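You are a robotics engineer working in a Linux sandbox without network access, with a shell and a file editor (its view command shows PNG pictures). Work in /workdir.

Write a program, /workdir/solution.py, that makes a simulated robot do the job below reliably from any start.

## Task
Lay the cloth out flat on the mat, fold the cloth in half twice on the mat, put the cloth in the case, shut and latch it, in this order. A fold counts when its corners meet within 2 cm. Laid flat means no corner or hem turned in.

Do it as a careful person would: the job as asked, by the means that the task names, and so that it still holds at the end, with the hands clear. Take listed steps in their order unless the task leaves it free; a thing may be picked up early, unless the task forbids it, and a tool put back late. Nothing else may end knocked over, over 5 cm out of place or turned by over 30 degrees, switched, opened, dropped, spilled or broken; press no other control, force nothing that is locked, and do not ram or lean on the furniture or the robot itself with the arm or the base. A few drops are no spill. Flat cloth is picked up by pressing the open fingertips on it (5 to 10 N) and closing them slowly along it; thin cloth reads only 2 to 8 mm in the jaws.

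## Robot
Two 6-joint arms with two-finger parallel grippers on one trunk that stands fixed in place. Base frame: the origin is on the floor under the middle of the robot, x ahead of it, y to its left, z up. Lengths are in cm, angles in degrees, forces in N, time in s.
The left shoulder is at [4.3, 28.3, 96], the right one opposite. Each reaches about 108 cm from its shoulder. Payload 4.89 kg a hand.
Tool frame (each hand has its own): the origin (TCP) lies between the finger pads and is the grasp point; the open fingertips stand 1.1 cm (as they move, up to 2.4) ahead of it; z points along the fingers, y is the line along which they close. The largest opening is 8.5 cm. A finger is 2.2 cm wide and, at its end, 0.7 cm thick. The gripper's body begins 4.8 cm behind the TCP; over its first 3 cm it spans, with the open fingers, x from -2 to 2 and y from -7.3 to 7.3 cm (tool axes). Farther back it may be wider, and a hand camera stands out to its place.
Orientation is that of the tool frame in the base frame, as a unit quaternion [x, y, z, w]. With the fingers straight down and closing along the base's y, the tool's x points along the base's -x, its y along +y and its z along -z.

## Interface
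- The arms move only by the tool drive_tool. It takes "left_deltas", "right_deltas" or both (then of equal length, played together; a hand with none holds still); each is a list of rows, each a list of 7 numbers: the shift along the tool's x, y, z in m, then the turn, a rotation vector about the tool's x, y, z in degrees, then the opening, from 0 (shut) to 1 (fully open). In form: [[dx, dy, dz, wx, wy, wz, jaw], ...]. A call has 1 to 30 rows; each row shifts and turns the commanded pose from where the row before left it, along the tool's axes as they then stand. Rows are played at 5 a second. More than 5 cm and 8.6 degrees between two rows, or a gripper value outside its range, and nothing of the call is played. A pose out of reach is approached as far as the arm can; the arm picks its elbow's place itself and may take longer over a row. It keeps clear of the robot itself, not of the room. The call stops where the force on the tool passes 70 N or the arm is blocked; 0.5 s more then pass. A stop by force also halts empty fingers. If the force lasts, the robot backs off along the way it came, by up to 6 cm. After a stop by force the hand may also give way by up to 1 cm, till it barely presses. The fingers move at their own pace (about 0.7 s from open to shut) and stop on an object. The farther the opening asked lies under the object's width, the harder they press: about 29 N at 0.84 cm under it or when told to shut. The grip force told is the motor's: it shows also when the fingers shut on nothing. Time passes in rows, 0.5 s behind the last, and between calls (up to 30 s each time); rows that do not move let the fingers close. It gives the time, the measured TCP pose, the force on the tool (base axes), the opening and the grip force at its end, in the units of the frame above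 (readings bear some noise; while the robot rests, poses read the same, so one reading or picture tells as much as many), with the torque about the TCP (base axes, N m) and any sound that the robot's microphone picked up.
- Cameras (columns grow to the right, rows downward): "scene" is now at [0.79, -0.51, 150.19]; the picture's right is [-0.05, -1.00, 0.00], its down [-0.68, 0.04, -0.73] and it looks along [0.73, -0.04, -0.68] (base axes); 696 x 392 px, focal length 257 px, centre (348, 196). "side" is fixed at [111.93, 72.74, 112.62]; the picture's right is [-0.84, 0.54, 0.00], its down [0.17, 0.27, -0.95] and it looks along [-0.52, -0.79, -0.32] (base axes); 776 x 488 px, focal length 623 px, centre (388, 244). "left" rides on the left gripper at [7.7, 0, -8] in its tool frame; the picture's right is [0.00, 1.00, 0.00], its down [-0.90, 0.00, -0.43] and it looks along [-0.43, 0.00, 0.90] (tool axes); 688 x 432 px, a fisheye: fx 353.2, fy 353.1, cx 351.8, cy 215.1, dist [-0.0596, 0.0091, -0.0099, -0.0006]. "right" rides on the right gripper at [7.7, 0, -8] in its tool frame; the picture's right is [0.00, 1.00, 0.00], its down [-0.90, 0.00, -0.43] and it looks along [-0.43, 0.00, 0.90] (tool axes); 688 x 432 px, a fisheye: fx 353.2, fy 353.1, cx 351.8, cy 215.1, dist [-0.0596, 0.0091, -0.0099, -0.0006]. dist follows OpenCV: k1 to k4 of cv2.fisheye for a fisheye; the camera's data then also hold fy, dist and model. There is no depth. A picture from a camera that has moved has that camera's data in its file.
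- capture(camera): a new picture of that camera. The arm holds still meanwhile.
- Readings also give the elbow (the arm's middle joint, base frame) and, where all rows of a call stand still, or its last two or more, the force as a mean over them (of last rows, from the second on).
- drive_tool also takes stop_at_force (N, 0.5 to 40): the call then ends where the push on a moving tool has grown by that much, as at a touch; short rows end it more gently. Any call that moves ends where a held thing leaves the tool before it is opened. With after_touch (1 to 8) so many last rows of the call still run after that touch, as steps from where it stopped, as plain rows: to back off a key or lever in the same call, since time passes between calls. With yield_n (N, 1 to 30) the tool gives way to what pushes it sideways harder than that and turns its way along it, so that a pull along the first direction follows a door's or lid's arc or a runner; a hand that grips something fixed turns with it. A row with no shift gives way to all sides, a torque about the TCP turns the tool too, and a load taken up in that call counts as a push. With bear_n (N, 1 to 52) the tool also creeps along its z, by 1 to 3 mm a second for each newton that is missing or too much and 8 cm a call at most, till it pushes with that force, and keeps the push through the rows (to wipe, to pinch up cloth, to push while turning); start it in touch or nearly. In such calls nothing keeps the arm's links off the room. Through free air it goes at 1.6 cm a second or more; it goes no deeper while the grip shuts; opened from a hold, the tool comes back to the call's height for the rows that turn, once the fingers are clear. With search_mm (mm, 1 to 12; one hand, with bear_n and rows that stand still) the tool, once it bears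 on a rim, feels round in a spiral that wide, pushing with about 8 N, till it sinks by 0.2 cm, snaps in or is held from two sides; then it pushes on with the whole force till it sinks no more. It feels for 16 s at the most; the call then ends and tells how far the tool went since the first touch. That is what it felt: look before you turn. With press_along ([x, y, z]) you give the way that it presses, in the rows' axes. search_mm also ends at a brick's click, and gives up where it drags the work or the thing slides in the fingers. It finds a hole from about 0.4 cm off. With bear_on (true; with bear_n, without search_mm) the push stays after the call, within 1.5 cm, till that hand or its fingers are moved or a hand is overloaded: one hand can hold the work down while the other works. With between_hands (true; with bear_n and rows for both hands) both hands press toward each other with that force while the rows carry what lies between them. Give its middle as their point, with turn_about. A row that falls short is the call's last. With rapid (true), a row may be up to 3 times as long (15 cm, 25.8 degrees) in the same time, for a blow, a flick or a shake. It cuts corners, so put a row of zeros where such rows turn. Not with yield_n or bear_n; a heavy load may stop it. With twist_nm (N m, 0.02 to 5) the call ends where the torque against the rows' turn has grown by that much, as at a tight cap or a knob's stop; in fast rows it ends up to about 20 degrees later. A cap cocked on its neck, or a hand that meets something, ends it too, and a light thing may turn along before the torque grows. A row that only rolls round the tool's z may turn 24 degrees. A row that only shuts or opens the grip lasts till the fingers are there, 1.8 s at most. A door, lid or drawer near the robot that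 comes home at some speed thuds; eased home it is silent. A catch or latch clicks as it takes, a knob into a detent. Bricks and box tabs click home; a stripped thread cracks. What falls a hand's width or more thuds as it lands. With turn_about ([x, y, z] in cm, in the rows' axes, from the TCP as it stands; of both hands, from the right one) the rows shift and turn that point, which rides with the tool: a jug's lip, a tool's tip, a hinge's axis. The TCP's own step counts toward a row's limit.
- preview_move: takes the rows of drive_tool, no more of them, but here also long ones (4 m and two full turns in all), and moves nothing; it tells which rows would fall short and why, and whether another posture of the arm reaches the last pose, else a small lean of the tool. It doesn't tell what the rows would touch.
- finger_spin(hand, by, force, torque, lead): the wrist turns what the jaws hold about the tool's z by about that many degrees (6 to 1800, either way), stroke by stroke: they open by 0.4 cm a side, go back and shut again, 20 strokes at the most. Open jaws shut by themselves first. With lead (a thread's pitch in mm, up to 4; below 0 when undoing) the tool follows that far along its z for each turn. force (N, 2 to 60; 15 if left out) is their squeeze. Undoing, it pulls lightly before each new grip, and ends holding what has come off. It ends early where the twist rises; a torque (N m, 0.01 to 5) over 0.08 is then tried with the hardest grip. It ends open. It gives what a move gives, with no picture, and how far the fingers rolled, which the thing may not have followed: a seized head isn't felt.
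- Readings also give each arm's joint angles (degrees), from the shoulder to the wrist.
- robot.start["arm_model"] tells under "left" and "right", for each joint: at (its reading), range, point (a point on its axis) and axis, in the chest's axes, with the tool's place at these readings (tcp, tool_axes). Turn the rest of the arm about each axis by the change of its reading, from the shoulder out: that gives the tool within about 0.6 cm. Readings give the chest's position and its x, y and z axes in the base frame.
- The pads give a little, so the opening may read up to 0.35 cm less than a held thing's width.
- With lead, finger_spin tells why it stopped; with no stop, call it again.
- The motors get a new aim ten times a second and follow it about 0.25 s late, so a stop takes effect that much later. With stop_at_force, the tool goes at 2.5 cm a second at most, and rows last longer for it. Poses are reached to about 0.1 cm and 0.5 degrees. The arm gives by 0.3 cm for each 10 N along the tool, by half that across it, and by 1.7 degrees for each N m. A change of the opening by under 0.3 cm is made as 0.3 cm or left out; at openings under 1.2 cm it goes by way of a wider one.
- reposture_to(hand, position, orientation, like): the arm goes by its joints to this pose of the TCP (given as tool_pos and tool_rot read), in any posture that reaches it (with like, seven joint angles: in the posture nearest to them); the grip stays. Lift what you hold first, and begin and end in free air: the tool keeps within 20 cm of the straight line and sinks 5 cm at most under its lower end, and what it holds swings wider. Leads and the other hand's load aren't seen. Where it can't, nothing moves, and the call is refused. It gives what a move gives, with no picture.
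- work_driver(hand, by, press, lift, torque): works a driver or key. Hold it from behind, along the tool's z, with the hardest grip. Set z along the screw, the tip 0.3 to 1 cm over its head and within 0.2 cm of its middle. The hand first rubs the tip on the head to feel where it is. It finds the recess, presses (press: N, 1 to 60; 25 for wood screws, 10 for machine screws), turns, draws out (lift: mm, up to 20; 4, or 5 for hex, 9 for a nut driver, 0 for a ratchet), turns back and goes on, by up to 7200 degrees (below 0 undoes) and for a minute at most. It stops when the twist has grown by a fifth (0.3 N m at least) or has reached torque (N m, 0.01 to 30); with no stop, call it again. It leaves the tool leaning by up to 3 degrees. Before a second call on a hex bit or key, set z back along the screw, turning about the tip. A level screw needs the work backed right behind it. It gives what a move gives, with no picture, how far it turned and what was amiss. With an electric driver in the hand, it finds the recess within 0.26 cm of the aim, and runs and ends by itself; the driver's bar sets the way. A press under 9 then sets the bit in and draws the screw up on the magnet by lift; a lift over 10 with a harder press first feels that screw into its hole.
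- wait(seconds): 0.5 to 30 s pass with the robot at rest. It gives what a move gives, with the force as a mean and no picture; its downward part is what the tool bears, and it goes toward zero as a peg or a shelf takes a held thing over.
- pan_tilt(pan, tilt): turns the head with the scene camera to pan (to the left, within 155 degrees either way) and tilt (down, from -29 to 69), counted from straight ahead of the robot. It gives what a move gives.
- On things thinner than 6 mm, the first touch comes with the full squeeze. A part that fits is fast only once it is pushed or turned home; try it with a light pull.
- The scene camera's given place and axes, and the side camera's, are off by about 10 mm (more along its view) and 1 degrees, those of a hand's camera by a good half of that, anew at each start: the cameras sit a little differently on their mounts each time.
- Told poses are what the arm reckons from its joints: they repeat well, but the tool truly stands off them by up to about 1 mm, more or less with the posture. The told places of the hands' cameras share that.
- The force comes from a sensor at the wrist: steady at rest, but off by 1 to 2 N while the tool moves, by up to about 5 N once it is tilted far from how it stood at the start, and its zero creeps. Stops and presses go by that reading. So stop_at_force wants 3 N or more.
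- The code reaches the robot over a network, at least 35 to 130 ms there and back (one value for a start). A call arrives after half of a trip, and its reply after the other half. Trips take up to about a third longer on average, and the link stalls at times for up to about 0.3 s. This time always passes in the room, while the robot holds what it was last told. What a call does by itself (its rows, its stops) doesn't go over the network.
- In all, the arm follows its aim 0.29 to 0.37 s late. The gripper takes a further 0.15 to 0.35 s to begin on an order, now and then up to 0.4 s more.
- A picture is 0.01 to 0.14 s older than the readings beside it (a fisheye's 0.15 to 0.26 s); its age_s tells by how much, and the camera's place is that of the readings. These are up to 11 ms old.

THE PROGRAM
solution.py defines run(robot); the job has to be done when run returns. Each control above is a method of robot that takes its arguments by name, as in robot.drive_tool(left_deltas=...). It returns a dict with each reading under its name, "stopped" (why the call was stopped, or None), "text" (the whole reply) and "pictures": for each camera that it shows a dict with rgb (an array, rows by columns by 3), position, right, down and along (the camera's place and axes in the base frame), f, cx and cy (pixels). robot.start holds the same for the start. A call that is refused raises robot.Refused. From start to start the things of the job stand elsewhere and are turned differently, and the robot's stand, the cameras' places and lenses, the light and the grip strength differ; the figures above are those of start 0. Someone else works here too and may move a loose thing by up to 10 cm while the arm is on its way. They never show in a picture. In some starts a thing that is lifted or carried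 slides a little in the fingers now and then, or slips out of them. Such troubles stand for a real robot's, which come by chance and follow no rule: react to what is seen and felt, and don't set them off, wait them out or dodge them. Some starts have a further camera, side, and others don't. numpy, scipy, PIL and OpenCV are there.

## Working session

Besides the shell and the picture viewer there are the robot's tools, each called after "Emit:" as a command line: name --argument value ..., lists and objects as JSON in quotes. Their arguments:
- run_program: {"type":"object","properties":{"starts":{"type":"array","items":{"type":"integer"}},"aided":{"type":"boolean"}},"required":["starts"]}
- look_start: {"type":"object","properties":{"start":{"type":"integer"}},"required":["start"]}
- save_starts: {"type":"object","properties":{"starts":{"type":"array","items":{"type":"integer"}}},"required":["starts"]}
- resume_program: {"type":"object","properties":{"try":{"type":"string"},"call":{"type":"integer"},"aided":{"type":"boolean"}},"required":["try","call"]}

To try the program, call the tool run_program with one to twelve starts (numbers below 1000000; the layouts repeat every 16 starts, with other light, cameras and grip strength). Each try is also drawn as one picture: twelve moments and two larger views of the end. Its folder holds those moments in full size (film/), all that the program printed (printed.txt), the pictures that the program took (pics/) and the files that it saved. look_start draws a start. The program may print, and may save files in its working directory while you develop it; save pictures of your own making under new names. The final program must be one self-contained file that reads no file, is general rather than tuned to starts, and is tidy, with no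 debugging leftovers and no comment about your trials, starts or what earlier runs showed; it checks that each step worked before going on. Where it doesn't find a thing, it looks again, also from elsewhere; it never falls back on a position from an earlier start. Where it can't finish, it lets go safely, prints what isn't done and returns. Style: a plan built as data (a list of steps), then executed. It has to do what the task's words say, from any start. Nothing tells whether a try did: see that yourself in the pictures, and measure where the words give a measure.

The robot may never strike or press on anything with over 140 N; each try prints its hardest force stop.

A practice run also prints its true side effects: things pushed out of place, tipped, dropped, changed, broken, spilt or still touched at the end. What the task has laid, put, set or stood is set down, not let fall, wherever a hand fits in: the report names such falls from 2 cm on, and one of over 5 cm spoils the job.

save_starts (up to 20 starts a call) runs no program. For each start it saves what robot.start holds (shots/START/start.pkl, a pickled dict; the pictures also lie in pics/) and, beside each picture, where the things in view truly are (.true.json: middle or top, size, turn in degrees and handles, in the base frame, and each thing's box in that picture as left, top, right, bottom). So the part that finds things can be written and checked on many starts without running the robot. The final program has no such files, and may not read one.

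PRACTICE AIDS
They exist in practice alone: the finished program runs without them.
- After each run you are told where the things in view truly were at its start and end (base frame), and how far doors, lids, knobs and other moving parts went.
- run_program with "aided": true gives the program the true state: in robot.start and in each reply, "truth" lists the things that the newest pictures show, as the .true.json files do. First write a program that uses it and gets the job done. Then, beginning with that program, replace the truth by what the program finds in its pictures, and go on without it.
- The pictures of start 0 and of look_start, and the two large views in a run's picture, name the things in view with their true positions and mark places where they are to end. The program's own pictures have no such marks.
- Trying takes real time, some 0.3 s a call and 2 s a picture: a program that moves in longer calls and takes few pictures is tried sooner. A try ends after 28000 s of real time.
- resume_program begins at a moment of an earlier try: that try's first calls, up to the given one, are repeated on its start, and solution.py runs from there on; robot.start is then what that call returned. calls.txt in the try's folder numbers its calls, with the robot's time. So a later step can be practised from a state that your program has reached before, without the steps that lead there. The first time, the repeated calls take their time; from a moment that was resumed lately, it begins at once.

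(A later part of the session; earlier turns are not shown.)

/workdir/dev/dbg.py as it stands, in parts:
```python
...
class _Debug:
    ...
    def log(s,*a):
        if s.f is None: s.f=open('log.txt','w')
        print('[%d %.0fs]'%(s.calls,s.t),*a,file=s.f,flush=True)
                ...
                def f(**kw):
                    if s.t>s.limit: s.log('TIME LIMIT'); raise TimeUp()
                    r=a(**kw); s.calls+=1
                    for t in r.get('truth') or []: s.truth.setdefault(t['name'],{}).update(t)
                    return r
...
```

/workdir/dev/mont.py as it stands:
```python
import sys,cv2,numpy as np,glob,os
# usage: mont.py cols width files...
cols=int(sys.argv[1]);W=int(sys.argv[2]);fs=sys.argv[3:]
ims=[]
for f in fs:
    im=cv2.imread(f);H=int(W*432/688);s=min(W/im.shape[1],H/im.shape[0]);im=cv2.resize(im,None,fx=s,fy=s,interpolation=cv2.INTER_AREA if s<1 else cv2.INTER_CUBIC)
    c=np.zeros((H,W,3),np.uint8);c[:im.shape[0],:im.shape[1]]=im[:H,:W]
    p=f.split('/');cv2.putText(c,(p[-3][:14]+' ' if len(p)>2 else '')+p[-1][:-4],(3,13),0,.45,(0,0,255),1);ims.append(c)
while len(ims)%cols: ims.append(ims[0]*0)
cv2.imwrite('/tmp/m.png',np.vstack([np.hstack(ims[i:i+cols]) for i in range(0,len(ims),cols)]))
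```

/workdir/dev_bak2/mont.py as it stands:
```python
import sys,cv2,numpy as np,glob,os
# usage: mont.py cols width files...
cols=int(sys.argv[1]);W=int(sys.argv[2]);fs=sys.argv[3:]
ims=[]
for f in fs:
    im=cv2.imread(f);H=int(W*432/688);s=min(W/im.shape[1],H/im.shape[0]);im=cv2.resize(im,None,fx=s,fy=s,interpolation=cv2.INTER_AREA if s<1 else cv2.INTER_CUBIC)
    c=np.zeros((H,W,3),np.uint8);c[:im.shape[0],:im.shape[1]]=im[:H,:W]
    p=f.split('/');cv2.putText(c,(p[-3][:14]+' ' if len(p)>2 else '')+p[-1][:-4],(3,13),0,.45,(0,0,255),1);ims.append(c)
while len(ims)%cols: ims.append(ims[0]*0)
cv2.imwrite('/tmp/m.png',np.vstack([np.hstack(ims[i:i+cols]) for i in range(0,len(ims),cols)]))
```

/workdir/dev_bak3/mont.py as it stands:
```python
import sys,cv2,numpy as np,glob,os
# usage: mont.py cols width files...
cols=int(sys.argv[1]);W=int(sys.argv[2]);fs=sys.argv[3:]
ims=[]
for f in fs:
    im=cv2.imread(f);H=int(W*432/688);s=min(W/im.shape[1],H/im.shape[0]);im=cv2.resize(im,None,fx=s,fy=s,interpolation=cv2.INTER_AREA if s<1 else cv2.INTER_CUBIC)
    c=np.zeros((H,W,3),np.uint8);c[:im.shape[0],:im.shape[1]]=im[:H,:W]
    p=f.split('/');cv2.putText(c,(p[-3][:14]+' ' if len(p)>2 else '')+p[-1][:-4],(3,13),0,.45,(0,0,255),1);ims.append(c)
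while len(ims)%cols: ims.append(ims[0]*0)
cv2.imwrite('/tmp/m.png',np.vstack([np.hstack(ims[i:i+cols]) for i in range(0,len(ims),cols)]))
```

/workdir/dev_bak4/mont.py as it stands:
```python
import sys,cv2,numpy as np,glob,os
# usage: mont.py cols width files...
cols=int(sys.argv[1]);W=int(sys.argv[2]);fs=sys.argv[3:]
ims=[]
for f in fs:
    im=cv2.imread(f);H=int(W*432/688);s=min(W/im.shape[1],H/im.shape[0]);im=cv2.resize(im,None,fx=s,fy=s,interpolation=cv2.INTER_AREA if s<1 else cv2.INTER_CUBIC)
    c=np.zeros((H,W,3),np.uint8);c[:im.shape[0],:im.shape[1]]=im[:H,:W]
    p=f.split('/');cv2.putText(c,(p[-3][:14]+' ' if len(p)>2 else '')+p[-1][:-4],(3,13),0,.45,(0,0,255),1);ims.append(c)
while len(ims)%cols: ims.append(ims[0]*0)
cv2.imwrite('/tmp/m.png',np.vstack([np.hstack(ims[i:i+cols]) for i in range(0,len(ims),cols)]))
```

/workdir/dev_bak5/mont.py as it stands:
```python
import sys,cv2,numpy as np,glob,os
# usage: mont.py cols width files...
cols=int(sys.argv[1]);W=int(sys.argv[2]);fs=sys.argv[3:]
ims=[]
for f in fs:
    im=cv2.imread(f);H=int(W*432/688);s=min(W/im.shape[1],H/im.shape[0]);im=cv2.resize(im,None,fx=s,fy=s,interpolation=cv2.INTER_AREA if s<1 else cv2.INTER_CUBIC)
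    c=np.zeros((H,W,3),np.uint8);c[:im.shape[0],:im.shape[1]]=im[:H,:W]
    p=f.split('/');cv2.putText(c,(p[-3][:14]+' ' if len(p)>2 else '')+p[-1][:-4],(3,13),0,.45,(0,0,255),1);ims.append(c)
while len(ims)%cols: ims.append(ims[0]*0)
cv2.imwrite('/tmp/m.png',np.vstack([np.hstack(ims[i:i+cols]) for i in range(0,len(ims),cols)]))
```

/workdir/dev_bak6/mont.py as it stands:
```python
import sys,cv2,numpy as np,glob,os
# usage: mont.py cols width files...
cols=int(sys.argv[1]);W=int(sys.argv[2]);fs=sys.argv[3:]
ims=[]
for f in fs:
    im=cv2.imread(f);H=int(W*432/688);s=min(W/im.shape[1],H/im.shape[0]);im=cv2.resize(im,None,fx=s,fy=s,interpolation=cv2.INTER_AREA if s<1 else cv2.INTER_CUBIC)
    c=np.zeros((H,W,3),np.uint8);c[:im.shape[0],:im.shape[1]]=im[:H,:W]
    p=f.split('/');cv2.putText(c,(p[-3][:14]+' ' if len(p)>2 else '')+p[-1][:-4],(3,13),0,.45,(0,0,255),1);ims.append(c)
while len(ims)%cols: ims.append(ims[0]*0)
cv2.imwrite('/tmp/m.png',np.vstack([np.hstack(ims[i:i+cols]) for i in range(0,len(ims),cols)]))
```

```bash
cd /workdir; cat /tmp/pk.py; for s in 68 78 79; do echo == $s; grep -v "  view\|landed" runs/097_start$s/log.txt | awk '/STEP put the cloth/{f=1} f{print} /STEP lay/{if(f)exit}' | grep -v "drive" | cut -c1-230; done
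```

```text
# pick saved pictures that follow given log marks:  pk.py RUN "mark1|mark2.." starts...
import sys,re,glob
run,marks=sys.argv[1],sys.argv[2].split('|')
for s in sys.argv[3:]:
    d=glob.glob('runs/%s_start%s'%(run,s))[0]; L=open(d+'/log.txt').read().split('\n')
    for m in marks:
        m,k=m.rsplit(':',1); k=int(k)
        idx=[i for i,l in enumerate(L) if re.search(m,l)]
        if not idx: print('/tmp/blank.png'); continue
        i=idx[-1]
        sv=[l.split('saved ')[1] for l in (L[i:] if k>0 else L[:i][::-1]) if 'saved ' in l]
        print(d+'/'+sv[abs(k)-1]+'.jpg' if len(sv)>=abs(k) else '/tmp/blank.png')
== 68
[211 425s] STEP put the cloth in the case
[218 436s] case Case(centre=array([ 76.46, -45.19]), yaw=np.float64(89.88409070808756), z=np.float64(74.02001999990001), lid=112.0) 0.88 TRUE {'name': 'case', 'top': [76.2, -44.8, 74.4], 'size': [18.0, 18.0], 'yaw': -180.0, 'centr
[225 454s] GRIP [('right', 0, 6.2, array([80.9,  1.2]), 0.17, True)]
[229 467s] TRUE cloth towed [[69.0, 8.7, 74.3], [68.4, 8.2, 74.5], [68.8, 8.1, 74.6], [69.2, 8.8, 74.3]] top 76.1 d01,12,23,30,02,13=[0.8 0.4 0.9 0.2 0.7 1. ] open 0.25
[230 467s]   saved d033_photo
[234 473s]   saved d034_brink
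[234 473s] TRUE cloth at brink [[69.0, 8.7, 74.3], [68.4, 8.2, 74.5], [68.8, 8.1, 74.6], [69.2, 8.8, 74.3]] top 76.1 d01,12,23,30,02,13=[0.8 0.4 0.9 0.2 0.7 1. ] open 0.25
[234 473s] places [15.53] [15.43] [1.8] brink [58.17 -0.16]
[237 479s]   saved d035_photo
[237 479s] TRUE cloth brushed [[69.0, 8.7, 74.3], [68.4, 8.2, 74.5], [68.8, 8.1, 74.6], [69.2, 8.8, 74.3]] top 76.2 d01,12,23,30,02,13=[0.8 0.4 0.9 0.2 0.7 1. ] open 0.26
[238 481s] FACE [0.25] [array([57.72, 15.34, 74.63])]
[238 481s] TRUE cloth face [[68.8, 8.7, 74.3], [68.0, 8.3, 74.5], [68.4, 8.3, 74.6], [69.0, 8.9, 74.3]] top 76.0 d01,12,23,30,02,13=[0.9 0.4 0.9 0.3 0.6 1.2] open 0.26
[240 486s] TRUE cloth hanging [[67.7, 8.9, 78.5], [68.2, 8.6, 79.4], [69.0, 8.4, 79.1], [67.6, 9.2, 78.3]] top 92.7 d01,12,23,30,02,13=[1.1 0.9 1.8 0.4 1.5 1.4] open 0.06
[241 486s]   saved d036_photo
[244 493s] in place? 1.0 188
[246 498s]   saved d037_photo
[246 498s] TRUE cloth over the wall [[87.8, -38.7, 77.4], [87.1, -38.1, 77.7], [87.1, -37.7, 77.6], [87.9, -39.1, 77.2]] top 85.4 d01,12,23,30,02,13=[1.  0.4 1.7 0.5 1.2 1.4] open 0.22
[248 501s]   saved d038_photo
[248 501s] TRUE cloth set down [[83.0, -38.6, 74.8], [82.3, -38.0, 74.6], [82.5, -37.7, 74.5], [83.4, -39.2, 74.8]] top 78.1 d01,12,23,30,02,13=[0.9 0.4 1.8 0.7 1.1 1.6] open 0.25
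[251 506s]   saved d039_photo
[257 514s] TRUE cloth stowed [[82.9, -38.6, 74.8], [82.2, -38.0, 74.6], [82.4, -37.7, 74.5], [83.3, -39.2, 74.8]] top 76.0 d01,12,23,30,02,13=[0.9 0.4 1.8 0.7 1.1 1.6] open 0.28
[257 514s]   saved d040_stowed
[257 514s] folded? [ 1.17  0.21  0.86 -0.15] gaps [0.34 1.01 0.34 0.11] out 0.15 area 0.272
[257 514s] SPREAD 2.51 d01,12,23,30,02,13=[0.9 0.4 1.8 0.7 1.1 1.6] open 0.28
[257 514s] TROUBLE the cloth has come unfolded in the case
[258 518s] STEP lay the cloth out flat
== 78
[305 593s] STEP put the cloth in the case
[312 604s] case Case(centre=array([ 76.43, -44.84]), yaw=np.float64(90.14890068944084), z=np.float64(74.06004999870004), lid=112.0) 0.77 TRUE {'name': 'case', 'top': [76.2, -44.6, 74.4], 'size': [18.0, 18.0], 'yaw': -180.0, 'centr
[319 627s] GRIP [('right', 0, 6.2, array([80. ,  1.9]), 0.23, True)]
[322 638s] TRUE cloth towed [[70.0, 9.1, 74.3], [69.7, 9.3, 74.4], [69.4, 9.5, 74.5], [69.2, 10.3, 74.6]] top 76.9 d01,12,23,30,02,13=[0.4 0.4 0.8 1.5 0.7 1.1] open 0.25
[323 638s]   saved d052_photo
[327 644s]   saved d053_brink
[327 644s] TRUE cloth at brink [[70.0, 9.1, 74.3], [69.7, 9.3, 74.4], [69.4, 9.5, 74.5], [69.2, 10.3, 74.6]] top 76.9 d01,12,23,30,02,13=[0.4 0.4 0.8 1.5 0.7 1.1] open 0.25
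[327 644s] places [15.67] [15.87] [1.11] brink [58.06 -0.09]
[330 650s]   saved d054_photo
[330 650s] TRUE cloth brushed [[69.9, 9.1, 74.3], [69.7, 9.3, 74.4], [69.4, 9.5, 74.5], [69.2, 10.3, 74.6]] top 76.5 d01,12,23,30,02,13=[0.3 0.4 0.8 1.4 0.7 1.1] open 0.26
[331 652s] FACE [0.23] [array([57.52, 15.77, 74.3 ])]
[331 652s] TRUE cloth face [[69.9, 9.1, 74.3], [69.7, 9.2, 74.4], [69.2, 9.5, 74.5], [69.0, 10.3, 74.6]] top 75.8 d01,12,23,30,02,13=[0.2 0.6 0.8 1.5 0.8 1.3] open 0.27
[333 657s] TRUE cloth hanging [[69.5, 10.8, 74.3], [69.6, 10.7, 74.4], [66.5, 10.0, 78.3], [68.3, 10.7, 78.3]] top 92.2 d01,12,23,30,02,13=[0.2 5.  1.9 4.2 5.1 4.1] open 0.13
[334 657s]   saved d055_photo
[337 663s] in place? 0.85 214
[339 668s]   saved d056_photo
[339 668s] TRUE cloth over the wall [[89.9, -50.3, 74.2], [90.7, -50.0, 74.1], [87.5, -38.6, 77.2], [86.4, -39.9, 76.3]] top 84.9 d01,12,23,30,02,13=[ 0.9 12.2  1.9 11.2 12.3 11.2] open 0.25
[341 671s]   saved d057_photo
[341 671s] TRUE cloth set down [[88.1, -49.8, 75.6], [88.4, -49.2, 74.9], [82.6, -38.2, 74.9], [83.3, -39.5, 74.5]] top 80.6 d01,12,23,30,02,13=[ 1.  12.4  1.5 11.4 12.9 11. ] open 0.29
[344 676s]   saved d058_photo
[350 683s] TRUE cloth stowed [[87.7, -49.3, 75.5], [87.8, -49.2, 74.7], [82.6, -38.1, 74.6], [83.2, -39.5, 74.5]] top 80.5 d01,12,23,30,02,13=[ 0.8 12.3  1.5 10.8 12.3 10.7] open 0.31
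[350 683s]   saved d059_stowed
[350 683s] TROUBLE the cloth does not lie in the case
[351 687s] STEP lay the cloth out flat
== 79
[219 440s] STEP put the cloth in the case
[226 451s] case Case(centre=array([ 76.49, -55.2 ]), yaw=np.float64(90.01504263071207), z=np.float64(74.09002499985), lid=112.0) 0.8 TRUE {'name': 'case', 'top': [76.2, -55.0, 74.4], 'size': [18.0, 18.0], 'yaw': -180.0, 'centre': 
[233 470s] GRIP [('right', 0, 6.2, array([79.8,  1.4]), 0.15, True)]
[236 481s] TRUE cloth towed [[69.5, 8.7, 74.5], [69.6, 8.6, 74.1], [69.7, 8.5, 74.2], [69.0, 8.6, 74.4]] top 75.6 d01,12,23,30,02,13=[0.4 0.2 0.7 0.5 0.4 0.7] open 0.26
[237 481s]   saved d035_photo
[241 487s]   saved d036_brink
[241 487s] TRUE cloth at brink [[69.5, 8.7, 74.5], [69.6, 8.6, 74.1], [69.7, 8.5, 74.2], [69.0, 8.6, 74.4]] top 75.6 d01,12,23,30,02,13=[0.4 0.2 0.7 0.5 0.4 0.7] open 0.26
[241 487s] places [24.45] [25.35] [1.7] brink [ 58.14 -10.09]
[244 492s]   saved d037_photo
[244 492s] TRUE cloth brushed [[69.5, 8.7, 74.5], [69.6, 8.6, 74.1], [69.7, 8.5, 74.2], [69.0, 8.6, 74.4]] top 75.6 d01,12,23,30,02,13=[0.4 0.2 0.7 0.5 0.4 0.7] open 0.26
[245 495s] FACE [0.23] [array([57.53, 15.18, 74.55])]
[245 495s] TRUE cloth face [[69.0, 8.8, 74.4], [69.2, 8.6, 74.1], [69.3, 8.5, 74.2], [68.6, 8.6, 74.4]] top 75.7 d01,12,23,30,02,13=[0.4 0.2 0.7 0.4 0.5 0.7] open 0.27
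[247 500s] TRUE cloth hanging [[68.4, 9.0, 78.5], [65.8, 9.8, 78.0], [66.0, 9.7, 77.9], [67.3, 9.1, 78.9]] top 92.4 d01,12,23,30,02,13=[2.8 0.2 1.7 1.2 2.6 1.9] open 0.07
[248 500s]   saved d038_photo
[251 506s] in place? 0.85 179
[253 512s]   saved d039_photo
[253 512s] TRUE cloth over the wall [[86.1, -48.3, 76.5], [87.6, -49.2, 76.6], [87.3, -48.4, 76.4], [86.4, -48.4, 76.9]] top 85.5 d01,12,23,30,02,13=[1.8 0.9 1.  0.5 1.2 1.5] open 0.20
[255 515s]   saved d040_photo
[255 515s] TRUE cloth set down [[82.9, -48.3, 74.5], [84.1, -49.9, 74.8], [83.8, -48.6, 74.6], [82.8, -48.4, 74.6]] top 77.9 d01,12,23,30,02,13=[2.  1.3 1.  0.2 1.  2. ] open 0.24
[258 519s]   saved d041_photo
[264 527s] TRUE cloth stowed [[82.7, -48.4, 74.5], [83.9, -49.9, 74.9], [83.6, -48.7, 74.6], [82.5, -48.5, 74.6]] top 76.4 d01,12,23,30,02,13=[2.  1.3 1.1 0.2 1.  2. ] open 0.28
[264 527s]   saved d042_stowed
[264 527s] folded? [ 1.25  0.24  1.06 -0.19] gaps [0.27 0.67 0.49 0.03] out 0.23 area 0.275
[264 527s] SPREAD 2.11 d01,12,23,30,02,13=[2.  1.3 1.1 0.2 1.  2. ] open 0.28
[264 527s] STEP lay the cloth out flat
```

```bash
cd /workdir; python3 dev/mont.py 8 245 runs/097_start68/d03[3-9]*.jpg runs/097_start68/d040*.jpg runs/097_start78/d05[2-9]*.jpg runs/097_start79/d03[5-9]*.jpg runs/097_start79/d04[0-2]*.jpg
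```

```text
(no output)
```

View /tmp/m.png

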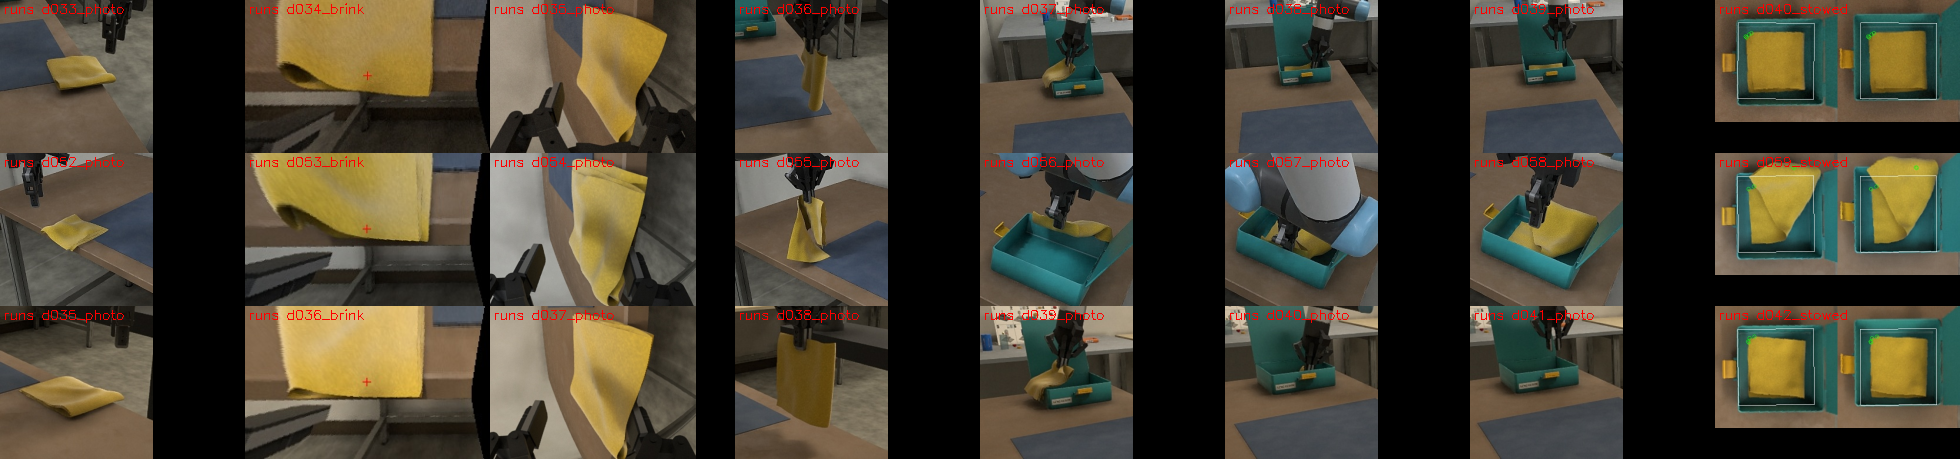

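```bash
cd /workdir; cat > /tmp/an11.py <<'E'
# ply offsets in cloth axes (u along first crease to the open end, v from first crease to hems)
import re,sys,glob,numpy as np
from ast import literal_eval as L
np.set_printoptions(precision=1,suppress=True,floatmode='fixed',sign=' ')
AX={'released':[[-1,0],[0,-1]],'face':[[-1,0],[0,-1]],'laid':[[-1,0],[0,-1]],'towed':[[0,-1],[1,0]],'face2':[[0,-1],[1,0]],'stowed':[[0,1],[1,0]]}
rows=[]
for run in sys.argv[1].split(','):
  for d in sorted(glob.glob('runs/'+run+'_*')):
    H=None
    for l in open(d+'/log.txt'):
        if 'STEP lay' in l or 'TROUBLE' in l: H=None
        if H is not None:
            m=re.search(r'places (\[.*?\]) (\[.*?\]) (\[.*?\])',l)
            if m: row['oh2' if 'towed' in row else 'oh']=m[3]
            m=re.search(r'SPREAD (\S+)',l)
            if m: row['e2' if 'towed' in row else 'e']=m[1]
            m=re.search(r'FACE (\[.*?\])',l)
            if m and 'towed' not in row: row['F']=row.get('F','')+m[1]
        m=re.search(r'TRUE cloth (.*?) (\[\[.*?\]\])',l)
        if not m: continue
        K=np.array(L(m[2])); t=m[1]
        if t=='pinched':
            left=np.argsort(-K[:,1])[:2]; right=np.argsort(-K[:,1])[2:]
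            H=left[np.argsort(K[left,0])]; F=right[np.argsort(K[right,0])]; row={'n':run+'/'+d.split('start')[1]}; rows.append(row)
        if H is None: continue
        if t=='face' and 'towed' in row: t='face2'
        if t in AX:
            A=np.array(AX[t]); f=lambda v:A@v[:2]
            row[t]=(f(K[H[1]]-K[H[0]]),f(K[F[1]]-K[F[0]]),f(K[H].mean(0)-K[F].mean(0)),max(np.linalg.norm(a-b) for a in K for b in K))
for r in rows:
    if 'laid' not in r: continue
    print(r['n'],'oh',r.get('oh'),r.get('F'),'est',r.get('e'),'oh2',r.get('oh2'),'est2',r.get('e2'))
    for k in ('released','laid','towed','stowed'):
        if k in r: print('      %-8s'%k,'H',r[k][0],'F',r[k][1],*(['H-F',r[k][2],'max %.1f'%r[k][3]] if k!='released' else []))
E
python3 /tmp/an11.py 096,097
```

```text
096/48 oh [2.5 2.1] [0.25, 0.19] est None oh2 [3.3] est2 None
      released H [-0.8 -0.6] F [ 0.0 -0.2]
      laid     H [-0.2 -0.3] F [ 0.3 -0.3] H-F [ 0.3 -0.5] max 0.9
      towed    H [ 0.1 -0.2] F [ 0.1 -0.4] H-F [ 0.0 -0.7] max 1.0
      stowed   H [ 0.7 -0.7] F [ 0.7 -0.6] H-F [ 0.3 -0.8] max 1.8
096/53 oh [2.91 2.6 ] [0.28, 0.24] est None oh2 [4.1] est2 None
      released H [ 0.3  0.2] F [ 0.7 -0.1]
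      laid     H [ 0.0  0.5] F [ 0.6 -1.8] H-F [ 0.0 -0.2] max 1.9
      towed    H [ 0.9  0.3] F [ 0.3 -2.4] H-F [-0.3 -0.5] max 2.4
      stowed   H [ 0.6  0.1] F [ 3.0 -3.4] H-F [ 2.1 -1.3] max 5.1
096/55 oh [2.3 2.6] [0.24, 0.24] est None oh2 [3.8] est2 None
      released H [ 0.2 -0.3] F [ 0.8 -0.1]
      laid     H [ 0.8 -0.2] F [-0.2 -0.1] H-F [-0.1  0.0] max 1.1
      towed    H [ 0.8 -0.4] F [-0.3 -0.3] H-F [-0.4 -0.5] max 1.3
      stowed   H [ 0.4 -0.4] F [ 0.2 -0.6] H-F [ 0.5 -0.8] max 1.5
096/56 oh [2.6 2.7] [0.24, 0.2] est None oh2 [2.6] est2 None
      released H [ 0.2 -0.3] F [-0.1  0.0]
      laid     H [ 0.4 -0.2] F [-0.1  0.2] H-F [ 0.2 -0.3] max 0.6
      towed    H [ 0.3 -0.1] F [-0.1  0.1] H-F [-0.1 -0.5] max 0.6
      stowed   H [ 0.3 -0.1] F [ 0.9  0.3] H-F [ 0.6 -0.1] max 1.4
096/58 oh [2.  2.7] [0.19, 0.19] est None oh2 [3.2] est2 None
      released H [ 0.1 -1.5] F [ 0.3 -0.1]
      laid     H [ 0.2 -0.5] F [-0.1  0.0] H-F [ 0.5 -1.5] max 1.8
      towed    H [ 0.4 -0.2] F [-0.1 -0.1] H-F [ 0.2 -1.6] max 1.9
096/58 oh [2.4 2.7] [0.19, 0.19] est None oh2 [3.4] est2 None
      released H [ 0.1 -0.8] F [-0.1 -0.1]
      laid     H [ 0.3 -0.3] F [ 0.1  0.1] H-F [-0.1 -0.1] max 0.5
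      towed    H [ 0.5 -0.2] F [ 0.1 -0.1] H-F [-0.4 -0.3] max 0.8
096/59 oh [2.6 2.4] [0.2, 0.23] est None oh2 [2.8] est2 None
      released H [-0.2 -0.3] F [ 0.3  0.0]
      laid     H [-0.1 -0.1] F [ 0.0 -0.3] H-F [-0.5 -0.2] max 0.7
      towed    H [ 0.4  0.1] F [-0.2 -0.4] H-F [-0.8 -0.7] max 1.5
      stowed   H [ 0.2 -0.1] F [ 0.5 -0.1] H-F [ 0.1 -1.1] max 1.3
096/60 oh [2.6  1.91] [0.19, 0.19] est None oh2 [3.11] est2 None
      released H [-0.4 -0.4] F [-0.3 -0.1]
      laid     H [ 0.3 -0.2] F [-0.1  0.4] H-F [ 0.1  0.4] max 0.8
      towed    H [ 0.4 -0.2] F [-0.1  0.1] H-F [-0.2  0.2] max 0.7
      stowed   H [-0.1  0.0] F [ 0.7 -0.5] H-F [ 0.3  0.2] max 0.9
096/61 oh [2.6 2.8] [0.23, 0.23] est None oh2 [4.6] est2 None
      released H [ 0.3 -0.4] F [ 0.7 -0.1]
      laid     H [ 1.0 -0.3] F [-0.7 -0.1] H-F [ 0.3 -0.1] max 1.1
      towed    H [ 1.6 -0.5] F [-0.7 -0.2] H-F [-0.4 -0.7] max 1.7
      stowed   H [ 1.9 -1.1] F [ 0.4 -0.8] H-F [-0.5  0.2] max 2.2
096/63 oh [2.51 2.2 ] [0.32, 0.39] est None oh2 [2.51] est2 None
      released H [ 0.1 -0.8] F [ 0.0  0.0]
      laid     H [ 0.9 -1.9] F [-1.6  2.8] H-F [-1.0 -0.0] max 3.3
      towed    H [ 1.0 -2.0] F [-1.8  2.4] H-F [-1.4 -0.6] max 3.2
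      stowed   H [ 0.8 -0.6] F [ 0.6  0.2] H-F [ 1.3 -2.1] max 3.1
097/65 oh [2.71 2.2 ] [0.25, 0.25] est 1.16 oh2 [1.19] est2 None
      released H [-1.5 -0.7] F [-0.2 -0.3]
      laid     H [-1.1 -1.1] F [ 0.1 -0.2] H-F [ 0.1 -0.8] max 2.0
      towed    H [-0.6 -1.0] F [ 0.1 -0.3] H-F [-0.2 -0.9] max 1.9
      stowed   H [-1.4 -0.9] F [ 1.2 -0.8] H-F [ 1.4 -2.2] max 3.5
097/66 oh [2.  2.3] [0.21, 0.24] est 1.83 oh2 None est2 None
      released H [ 0.3  0.1] F [ 0.5 -0.5]
      laid     H [ 1.7  0.4] F [ 0.6 -0.4] H-F [ 0.0 -0.3] max 1.8
097/66 oh [2.5 2.3] [0.21, 0.21] est 1.28 oh2 [3.4] est2 None
      released H [-0.8 -0.2] F [ 1.7 -1.9]
      laid     H [-0.3 -0.1] F [-1.6 -2.1] H-F [ 1.2  0.7] max 2.8
      towed    H [ 0.0  0.0] F [-1.8 -1.9] H-F [ 1.1  0.4] max 2.6
097/67 oh [1.81 1.71] [0.2, 0.2] est 2.02 oh2 None est2 None
      released H [-0.5 -0.9] F [-0.9 -0.8]
      laid     H [-0.2 -0.7] F [ 1.0 -0.7] H-F [ 0.8 -0.5] max 1.7
097/68 oh [2.5 2.5] [0.2, 0.2] est 0.96 oh2 [1.8] est2 2.51
      released H [-0.2 -0.7] F [-0.3 -0.1]
      laid     H [-0.2 -0.6] F [ 0.3 -0.1] H-F [ 0.9 -0.3] max 1.1
      towed    H [-0.1 -0.4] F [ 0.1 -0.2] H-F [ 0.6 -0.5] max 1.0
      stowed   H [-0.3 -0.2] F [ 0.6 -0.4] H-F [ 1.1 -0.8] max 1.8
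097/69 oh [2.2 3. ] [0.23, 0.15][0.23, 0.19] est 2.75 oh2 None est2 None
      released H [-0.9 -1.6] F [ 0.3 -0.4]
      laid     H [-1.5 -1.2] F [ 3.6 -3.5] H-F [ 1.0 -0.8] max 5.0
097/70 oh [2.51 1.71] [0.24, 0.17][0.19, 0.19] est 3.53 oh2 None est2 None
      released H [ 1.9 -0.3] F [ 2.1  3.8]
      laid     H [ 2.4 -0.4] F [-2.2  3.6] H-F [-0.6  0.9] max 4.2
097/73 oh [2.  1.9] [0.2, 0.2] est 2.46 oh2 None est2 None
      released H [-0.1 -0.8] F [-0.3 -0.3]
      laid     H [ 0.1 -0.5] F [ 0.8  0.0] H-F [ 0.9 -1.1] max 2.0
097/74 oh [2.01 1.81] [0.25, 0.25] est 2.74 oh2 None est2 None
      released H [-0.9 -0.7] F [-0.4 -0.2]
      laid     H [-0.2 -0.5] F [ 0.5 -0.3] H-F [ 1.0 -1.2] max 1.9
097/74 oh [2.7 2. ] [0.25, 0.25] est 1.25 oh2 None est2 None
      released H [ 0.4 -0.8] F [ 0.6 -0.2]
      laid     H [ 0.3 -0.6] F [-0.2 -0.3] H-F [ 1.1 -0.2] max 1.4
097/78 oh [2.91 2.9 ] [0.23, 0.23] est 0.77 oh2 [1.11] est2 None
      released H [ 0.0  0.0] F [ 0.3  0.2]
      laid     H [ 0.1 -0.1] F [ 0.1  0.2] H-F [-0.3  0.0] max 0.5
      towed    H [ 0.8  0.2] F [-0.2 -0.3] H-F [-0.7 -0.5] max 1.5
      stowed   H [ 1.4 -0.6] F [ 0.1  0.1] H-F [10.5 -4.8] max 12.3
097/79 oh [2.9 2.6] [0.19, 0.19] est 0.87 oh2 [1.7] est2 2.11
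      released H [-0.1 -0.7] F [ 0.0  0.1]
      laid     H [ 0.1 -0.6] F [ 0.1  0.2] H-F [ 0.2 -0.3] max 0.8
      towed    H [ 0.1 -0.5] F [ 0.1  0.1] H-F [-0.1 -0.4] max 0.7
      stowed   H [-0.1 -0.2] F [ 1.2 -0.3] H-F [ 0.8 -1.2] max 2.0
```

```bash
cd /workdir; cat > /tmp/an12.py <<'E'
import re,sys,glob,numpy as np
from ast import literal_eval as L
np.set_printoptions(precision=1,suppress=True,floatmode='fixed',sign=' ')
for run in sys.argv[1].split(','):
  for d in sorted(glob.glob('runs/'+run+'_*')):
    H=None; on=False
    for l in open(d+'/log.txt'):
        if 'STEP' in l: on='fold the cloth again' in l
        m=re.search(r'TRUE cloth (.*?) (\[\[.*?\]\])',l)
        if m:
            K=np.array(L(m[2])); t=m[1]
            if t=='pinched':
                left=np.argsort(-K[:,1])[:2]; right=np.argsort(-K[:,1])[2:]
                H=left[np.argsort(K[left,0])]; F=right[np.argsort(K[right,0])]
            if on and t=='at brink': K0=K
            if on and t=='brushed': K1=K
            if on and t=='face':
                print(run,d[-2:],'oh',oh,'Fx-brink %.1f'%(K0[F,0].mean()-br),'H0',K0[H].mean(0)[[0,2]]-(br,74),'H1',K1[H].mean(0)[[0,2]]-(br,74),'H2',K[H].mean(0)[[0,2]]-(br,74),'dF %.1f %.1f'%(K1[F,0].mean()-K0[F,0].mean(),K[F,0].mean()-K0[F,0].mean()),'held %.1f'%np.linalg.norm((K[H].mean(0)-hp)[[0,2]]),end='')
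            if on and t=='half laid': print(' half-held %.1f'%0,end='') if 0 else None
            if on and t=='laid': print(' u %.1f'%(K[F,0].mean()-K[H,0].mean()))
        if on:
            m=re.search(r'places (\[.*?\]) (\[.*?\]) (\[.*?\]) brink \[ *(\S+)',l)
            if m: oh=m[3]; br=float(m[4])
            m=re.search(r'FACE .*array\((\[.*?\])\)\]',l)
            if m: hp=np.array(L(m[1]))
E
python3 /tmp/an12.py 096,097
```

```text
096 48 oh [2.5 2.1] Fx-brink 25.5 H0 [-1.3 -1.3] H1 [-1.6  0.5] H2 [-2.2  1.2] dF -0.7 -0.7 held 2.0 u 0.3
096 53 oh [2.91 2.6 ] Fx-brink 24.9 H0 [-2.0 -1.4] H1 [-2.0  1.3] H2 [-2.6  1.4] dF -0.4 -0.6 held 2.4 u 0.0
096 55 oh [2.3 2.6] Fx-brink 25.4 H0 [-2.0 -0.8] H1 [-1.8  0.8] H2 [-2.2  1.2] dF 0.0 -0.0 held 2.0 u -0.1
096 56 oh [2.6 2.7] Fx-brink 25.5 H0 [-1.8 -1.3] H1 [-1.7  0.5] H2 [-2.1  1.0] dF 0.0 0.0 held 1.7 u 0.2
096 58 oh [2.  2.7] Fx-brink 25.0 H0 [-1.9 -1.5] H1 [-1.9  0.8] H2 [-2.1  1.2] dF 0.0 0.0 held 1.8 u 0.5
096 58 oh [2.4 2.7] Fx-brink 25.2 H0 [-1.9 -1.3] H1 [-1.6  0.7] H2 [-2.1  1.2] dF 0.0 0.0 held 1.8 u -0.1
096 59 oh [2.6 2.4] Fx-brink 25.5 H0 [-1.7 -1.2] H1 [-1.3  1.1] H2 [-1.5  0.8] dF 0.0 0.0 held 1.1 u -0.5
096 60 oh [2.6  1.91] Fx-brink 25.5 H0 [-1.8 -1.0] H1 [-1.7  0.5] H2 [-2.1  1.0] dF -0.1 -0.1 held 1.8 u 0.1
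096 61 oh [2.6 2.8] Fx-brink 25.6 H0 [-1.8 -1.0] H1 [-1.8  0.8] H2 [-2.1  1.2] dF 0.0 -0.2 held 1.8 u 0.3
096 63 oh [2.51 2.2 ] Fx-brink 24.9 H0 [-2.4 -0.8] H1 [-1.2  0.8] H2 [-0.9  0.4] dF -0.1 -0.2 held 0.5 u -1.0
097 65 oh [2.71 2.2 ] Fx-brink 25.1 H0 [-1.6 -1.3] H1 [-1.5  1.2] H2 [-1.8  1.2] dF 0.0 -0.2 held 1.6 u 0.1
097 66 oh [2.  2.3] Fx-brink 25.7 H0 [-1.6 -0.3] H1 [-1.2  1.2] H2 [-1.2  0.7] dF 0.1 -0.0 held 0.9 u 0.0
097 66 oh [2.5 2.3] Fx-brink 24.7 H0 [-1.6 -0.6] H1 [-1.8  0.8] H2 [-2.1  1.2] dF 0.0 -0.2 held 1.7 u 1.2
097 67 oh [1.81 1.71] Fx-brink 25.8 H0 [-1.6 -0.8] H1 [-1.7  0.6] H2 [-1.8  0.9] dF 0.0 -0.1 held 1.4 u 0.8
097 68 oh [2.5 2.5] Fx-brink 25.3 H0 [-1.8 -1.5] H1 [-2.1  0.8] H2 [-2.7  1.5] dF 0.0 -0.4 held 2.5 u 0.9
097 69 oh [2.2 3. ] Fx-brink 24.5 H0 [-1.5 -2.5] H1 [-1.4  1.0] H2 [-2.9  0.3] dF 0.0 -0.7 held 2.4097 69 oh [2.2 3. ] Fx-brink 24.5 H0 [-1.5 -2.5] H1 [-2.2  0.9] H2 [-2.8  1.3] dF -0.7 -1.1 held 2.6 u 1.0
097 70 oh [2.51 1.71] Fx-brink 26.4 H0 [-0.9 -0.3] H1 [-0.9  0.4] H2 [-1.2  0.8] dF 0.0 -0.2 held 0.9097 70 oh [2.51 1.71] Fx-brink 26.4 H0 [-0.9 -0.3] H1 [-1.0  0.5] H2 [-1.5  1.0] dF -0.2 -0.5 held 1.2 u -0.6
097 73 oh [2.  1.9] Fx-brink 25.5 H0 [-1.7 -0.6] H1 [-1.5  0.8] H2 [-1.6  0.7] dF 0.0 0.0 held 1.3 u 0.9
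097 74 oh [2.01 1.81] Fx-brink 25.4 H0 [-1.3 -1.4] H1 [-1.3  0.8] H2 [-2.1  1.1] dF 0.0 -0.0 held 1.7 u 1.0
097 74 oh [2.7 2. ] Fx-brink 25.1 H0 [-2.1 -0.8] H1 [-1.9  0.7] H2 [-2.4  1.3] dF 0.0 -0.2 held 2.1 u 1.1
097 78 oh [2.91 2.9 ] Fx-brink 25.1 H0 [-1.7 -1.6] H1 [-1.4  1.1] H2 [-1.9  1.0] dF 0.0 -0.2 held 1.5 u -0.3
097 78 oh [2.8 2. ] Fx-brink 25.4 H0 [-1.0 -1.6] H1 [-0.7  0.2] H2 [-1.6 -0.2] dF 0.0 -0.0 held 1.3097 78 oh [2.8 2. ] Fx-brink 25.4 H0 [-1.0 -1.6] H1 [-1.3  1.0] H2 [-1.3  0.8] dF -0.5 -0.9 held 1.0097 79 oh [2.9 2.6] Fx-brink 25.2 H0 [-2.0 -1.2] H1 [-2.1  0.9] H2 [-2.4  1.3] dF 0.0 -0.1 held 2.1 u 0.2
```

```bash
cd /workdir; cat > /tmp/an13.py <<'E'
import re,sys,glob,numpy as np
from ast import literal_eval as L
np.set_printoptions(precision=1,suppress=True,floatmode='fixed',sign=' ')
for run in sys.argv[1].split(','):
  for d in sorted(glob.glob('runs/'+run+'_*')):
    on=False
    for l in open(d+'/log.txt'):
        if 'STEP' in l:
            on='fold the cloth once' in l
            if on: print('\n'+run,d[-2:],end=' ')
        if not on: continue
        if 'halves after' in l: print('\n    ',l.split('after')[1].strip(),end='')
        if 'TROUBLE' in l: print('\n    ',l.strip(),end='')
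        if 'GRIP' in l: print(re.findall(r'\]\), ([\d.-]+),',l),end='')
        m=re.search(r'TRUE cloth (.*?) (\[\[.*?\]\])',l)
        if m:
            K=np.array(L(m[2])); t=m[1]
            if t=='pinched':
                left=np.argsort(-K[:,1])[:2]; right=np.argsort(-K[:,1])[2:]
                H=left[np.argsort(K[left,0])]; F=right[np.argsort(K[right,0])]; print(' L',K[H,0],'R',K[F,0],end=''); n=0
            elif t in('lifted','fold 1','turned','down','drawn','released'):
                n+=1
                print('\n      ' if n in(1,4) else ' |',t,K[H[1]]-K[H[0]],K[F[1]]-K[F[0]],end='')
E
python3 /tmp/an13.py 097
```

```text
097 65 ['0.25', '0.2'] L [ 66.5  89.7] R [ 68.4  92.2]
     left [78.52 10.51] [array([12.01, 12.02]), array([12.28, 12.02])]
     right [ 80.33 -12.55] [array([11.77, 11.73]), array([11.86, 11.7 ])]
       lifted [ 1.7 -1.0  0.7] [-0.1 -0.2  0.3] | fold 1 [ 0.1 -0.3 -0.8] [ 0.3 -0.5  0.0] | lifted [ 1.7 -1.2  0.6] [ 0.0 -0.2  0.3]
       turned [ 0.9  1.6  0.6] [ 0.0  0.5  0.0] | down [ 0.1  0.4 -0.8] [ 0.2  0.4  0.0] | drawn [ 1.3  0.7 -1.3] [ 0.2  0.3  0.0] | released [ 1.5  0.7 -1.2] [ 0.2  0.3  0.0]
097 66 ['0.21', '0.21'] L [ 67.3  90.8] R [ 67.4  91.1]
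     left [78.97  2.23] [array([12.39, 12.31]), array([12.48, 12.32])]
     right [ 79.34 -21.54] [array([12.41, 12.5 ]), array([12.47, 12.64])]
       lifted [ 0.8  0.7 -0.2] [ 0.5  0.6  0.4] | fold 1 [-0.3  0.8 -0.7] [ 0.5  0.5  0.0] | lifted [ 0.3  0.6 -0.1] [ 0.4  0.6  0.3]
       turned [-0.8  0.1 -0.3] [-0.7  0.3  0.3] | down [-0.9  0.0 -0.6] [-0.7  0.5  0.0] | drawn [-0.7 -0.1 -1.0] [-0.6  0.4  0.0] | released [-0.3 -0.1 -1.5] [-0.5  0.5  0.0]
097 66 ['0.21', '0.21'] L [ 66.8  90.6] R [ 67.9  89.9]
     left [78.69  2.01] [array([12.16, 12.57]), array([12.15, 12.34])]
     right [ 79.74 -21.57] [array([12.52, 13.2 ]), array([12.48, 13.05])]
       lifted [ 0.8 -0.8  0.0] [ 2.0  1.4  1.6] | fold 1 [ 0.0 -0.7 -0.3] [ 1.9  1.6  0.0] | lifted [ 1.1 -0.6 -0.1] [ 1.5  1.6  1.6]
       turned [ 0.4  1.1 -0.2] [-1.8  1.2  1.5] | down [ 0.2  0.2 -0.2] [-1.7  2.0  0.0] | drawn [ 0.5  0.2 -1.4] [-1.6  1.9  0.0] | released [ 0.8  0.2 -1.6] [-1.7  1.9  0.0]
097 67 ['0.2', '0.2'] L [ 67.3  91.3] R [ 67.4  91.0]
     left [79.24 11.1 ] [array([11.9, 11.4]), array([11.9, 11.4])]
     right [ 79.17 -12.32] [array([11.9, 11.9]), array([11.9 , 11.89])]
       lifted [ 0.8 -0.6  0.1] [ 1.0 -1.0  0.6] | fold 1 [ 0.0 -0.5  0.0] [-0.1 -0.7 -0.6] | lifted [ 0.2 -0.5  0.0] [ 0.7 -1.0  0.4]
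       turned [ 0.4  0.0  0.1] [ 1.0  2.7  0.8] | down [ 0.4  1.0  0.0] [ 0.8  1.3 -0.2] | drawn [ 0.5  1.0  0.3] [ 1.0  1.0 -0.3] | released [ 0.5  0.9  0.2] [ 0.9  0.8 -0.3]
097 68 ['0.2', '0.25'] L [ 66.9  90.2] R [ 67.8  91.6]
     left [78.86 11.48] [array([11.93, 12.52]), array([11.89, 12.52])]
     right [ 79.71 -11.9 ] [array([12.09, 12.03]), array([12.09, 12.17])]
       lifted [ 2.1 -1.1  0.3] [ 0.2 -0.5  0.2] | fold 1 [ 0.3 -0.7  0.0] [ 0.1 -0.4  0.0] | lifted [ 2.0 -0.9  0.0] [ 0.3 -0.6  0.1]
       turned [ 0.7  2.1  0.1] [ 0.4  0.5  0.1] | down [ 0.3  0.5  0.0] [ 0.2  0.1  0.0] | drawn [ 0.3  0.7  0.2] [ 0.2  0.1  0.0] | released [ 0.2  0.7  0.1] [ 0.3  0.1  0.0]
097 68 ['0.2', '0.2'] L [ 67.3  89.7] R [ 67.2  91.0]
     left [79.07 11.77] [array([12.3, 12.7]), array([12. , 12.6])]
     right [ 79.02 -11.49] [array([12.2, 12.1]), array([12.2, 12.1])]
       lifted [ 3.3  0.3  1.2] [ 1.0  1.1  0.0]
097 69 ['0.19', '0.19'] L [ 72.9  96.6] R [ 71.6  95.1]
     left [84.62 11.12] [array([11.97, 12.46]), array([11.84, 12.64])]
     right [ 83.6  -12.23] [array([12.29, 11.58]), array([12.22, 11.63])]
     [233 454s] TROUBLE the fingers did not take the cloth by its very middle
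097 69 ['0.23', '0.23'] L [ 73.1  96.6] R [ 72.0  95.1]
     left [84.79 10.98] [array([11.89, 12.46]), array([11.74, 12.65])]
     right [ 83.69 -12.23] [array([12.24, 11.57]), array([12.24, 11.6 ])]
     [325 629s] TROUBLE the fingers did not take the cloth by its very middle
097 69 ['0.19', '0.19'] L [ 72.5  96.2] R [ 71.7  95.2]
     left [84.46 11.21] [array([11.89, 13.07]), array([11.78, 13.07])]
     right [ 83.6  -12.13] [array([12.33, 11.59]), array([12.33, 11.64])]
     [393 764s] TROUBLE the fingers did not take the cloth by its very middle
097 69 ['0.19', '0.19'] L [ 72.8  96.6] R [ 71.8  95.3]
     left [84.6  10.91] [array([11.91, 12.07]), array([11.86, 12.24])]
     right [ 83.67 -12.4 ] [array([12.39, 11.6 ]), array([12.24, 11.7 ])]
       lifted [ 2.4 -0.6  0.4] [ 1.6  0.4  0.3] | fold 1 [ 0.2  0.2 -0.1] [ 0.4  0.5 -0.4] | lifted [ 2.6 -0.4  0.4] [ 2.0  0.4  0.2]
       turned [ 0.1  2.3  0.3] [-0.6  2.0  0.0] | down [-0.6  2.3  0.1] [-0.7  0.4 -0.4] | drawn [ 0.5  2.7 -1.1] [-0.6  0.4 -0.4] | released [ 0.9  1.6 -0.9] [-0.3  0.4 -0.4]
097 70 ['0.19', '0.19'] L [ 67.9  91.8] R [ 68.2  92.1]
     left [80.03 11.86] [array([12.  , 11.91]), array([12.  , 11.91])]
     right [ 80.2  -11.81] [array([12.  , 11.91]), array([12.09, 11.91])]
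       lifted [ 0.0  0.4 -0.1] [ 1.5  0.9  0.4] | fold 1 [ 0.1  0.1  0.0] [ 1.1  0.4 -0.1] | lifted [ 0.1  0.4  0.0] [ 0.5  1.1 -0.2]
       turned [-0.6  0.0 -0.1] [-1.2  0.4 -0.2] | down [-0.4  0.3  0.0] [-0.7  1.0 -0.2] | drawn [-0.3  0.3 -0.2] [-0.4  0.6 -0.3] | released [-1.9  0.3 -0.8] [-2.1 -3.8 -0.1]
097 70 ['0.19', '0.19'] L [ 67.4  91.5] R [ 67.4  91.0]
     left [79.46 11.53] [array([12.4, 12.1]), array([12.1, 12.1])]
     right [ 79.31 -11.88] [array([12. , 12.1]), array([12.01, 12.2 ])]
     [497 1040s] TROUBLE a hand did not get through (stopped in row 9 (right hand): the held thing left the tool; the commanded pose is now the measured one)
097 73 ['0.2', '0.2'] L [ 67.7  91.6] R [ 68.3  92.0]
     left [79.7  11.73] [array([12.11, 12.1 ]), array([12. , 12.1])]
     right [ 80.16 -11.53] [array([11.81, 12.4 ]), array([11.98, 12.21])]
       lifted [ 1.4  0.0  0.2] [ 0.1 -0.6  0.0] | fold 1 [ 0.0 -0.1 -0.1] [ 0.3 -0.5 -0.4] | lifted [ 0.6  0.0  0.1] [ 0.1 -0.6 -0.1]
       turned [-0.1  0.3  0.1] [ 0.2  0.1  0.2] | down [-0.3  1.1 -0.1] [ 0.2  0.5 -0.3] | drawn [ 0.1  1.0 -0.1] [ 0.4  0.3 -0.2] | released [ 0.1  0.8 -0.2] [ 0.3  0.3 -0.3]
097 73 
097 74 ['0.19', '0.25'] L [ 73.0  96.4] R [ 72.0  95.8]
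     left [84.49  6.16] [array([11.9 , 11.77]), array([11.83, 11.96])]
     right [ 84. -17.] [array([12.25, 12.38]), array([12.6 , 12.38])]
       lifted [ 2.4 -1.0  0.1] [ 0.4 -0.6 -0.1] | fold 1 [-0.1 -0.8 -0.1] [ 0.1 -0.6  0.0] | lifted [ 1.8 -1.0 -0.1] [ 0.0 -0.6 -0.1]
       turned [ 0.8  2.0  0.0] [ 0.4  0.1 -0.1] | down [ 0.5  0.5  0.0] [ 0.5  0.2  0.0] | drawn [ 0.8  0.7 -0.3] [ 0.4  0.2  0.0] | released [ 0.9  0.7 -0.2] [ 0.4  0.2  0.0]
097 74 ['0.19', '0.19'] L [ 72.0  95.9] R [ 73.2  96.4]
     left [84.16  7.37] [array([11.9 , 12.41]), array([11.97, 12.33])]
     right [ 84.92 -16.28] [array([12.03, 12.08]), array([12.06, 12.09])]
       lifted [-0.2  0.3  0.3] [ 1.1  1.2  0.4] | fold 1 [ 0.7  0.4  0.1] [ 0.2  0.9  0.0] | lifted [-0.2  0.4  0.1] [ 1.1  1.1  0.5]
       turned [-0.4 -0.2  0.2] [-1.3  1.0  0.4] | down [-0.4  0.7  0.1] [-0.8  0.5  0.0] | drawn [-0.4  0.7 -0.1] [-0.6  0.3  0.0] | released [-0.4  0.8 -0.2] [-0.6  0.2  0.0]
097 76 ['0.21', '0.21'] L [ 68.1  91.9] R [ 67.1  90.1]
     left [79.93 21.38] [array([12.17, 12.74]), array([11.84, 12.59])]
     right [79.21 -2.16] [array([12.04, 13.04]), array([12.09, 12.59])]
     [449 900s] TROUBLE the fingers did not take the cloth by its very middle
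097 76 ['0.24', '0.21'] L [ 68.1  91.8] R [ 67.3  90.3]
     left [79.95 21.45] [array([12.18, 12.54]), array([11.86, 12.49])]
     right [79.43 -2.12] [array([12.05, 13.14]), array([12.08, 12.79])]
     [499 1005s] TROUBLE the fingers did not take the cloth by its very middle
097 76 ['0.21', '0.21'] L [ 67.5  91.3] R [ 67.3  90.1]
     left [79.39 21.72] [array([12.29, 12.71]), array([11.9, 12.6])]
     right [79.33 -1.66] [array([12.01, 13.01]), array([12.02, 12.6 ])]
       lifted [ 1.2  0.2  0.1] [ 3.2  1.2  1.0]
097 78 ['0.2', '0.2'] L [ 67.8  91.9] R [ 68.3  92.0]
     left [79.82 11.49] [array([11.82, 12.09]), array([11.68, 11.84])]
     right [ 80.04 -11.84] [array([11.6 , 11.62]), array([11.68, 11.64])]
       lifted [ 0.4  0.5 -0.2] [ 0.1  0.1 -0.1] | fold 1 [ 0.0  0.2 -0.1] [ 0.3 -0.2  0.0] | lifted [ 0.2  0.3 -0.2] [ 0.1  0.2 -0.1]
       turned [-0.6  0.4 -0.4] [-0.4  0.1 -0.1] | down [-0.7  0.1 -0.1] [-0.5  0.0  0.0] | drawn [-0.5  0.1 -0.5] [-0.4 -0.2  0.0] | released [ 0.0  0.0 -1.0] [-0.3 -0.2  0.0]
097 78 ['0.2', '0.2'] L [ 67.9  91.5] R [ 68.1  91.6]
     left [79.99 11.58] [array([12.11, 12.1 ]), array([11.9 , 11.51])]
     right [ 79.89 -11.58] [array([12.09, 11.61]), array([12.09, 11.61])]
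       lifted [ 1.0 -0.9  0.4] [ 0.2  0.5  0.0] | fold 1 [ 0.3 -0.6  0.0] [ 0.0 -0.1 -0.1] | lifted [ 0.1 -0.4  0.2] [ 0.2  0.3  0.0]
       turned [ 0.3  0.2  0.1] [-0.6  0.3 -0.1] | down [ 0.3  0.3  0.0] [-0.2  0.2 -0.1] | drawn [ 0.2  0.4 -0.2] [-0.2  0.0 -0.1] | released [ 0.8  0.5 -0.3] [-0.1  0.0 -0.1]
097 79 ['0.19', '0.23'] L [ 68.0  92.1] R [ 67.3  91.4]
     left [80.17  1.38] [array([11.97, 12.  ]), array([11.89, 11.89])]
     right [ 79.3  -22.12] [array([11.96, 12.  ]), array([12.01, 12.03])]
       lifted [ 0.5 -0.7  0.3] [ 1.3 -0.2 -0.2] | fold 1 [ 0.5 -0.3 -0.1] [-0.2 -0.2 -0.1] | lifted [ 0.5 -0.6  0.2] [ 0.8 -0.1 -0.3]
       turned [ 0.3  0.4  0.2] [-0.1  0.2 -0.3] | down [ 0.0  0.7 -0.1] [ 0.0  0.0 -0.1] | drawn [ 0.0  0.7 -0.1] [-0.1 -0.1 -0.1] | released [ 0.1  0.7 -0.1] [ 0.0 -0.1 -0.1]
```

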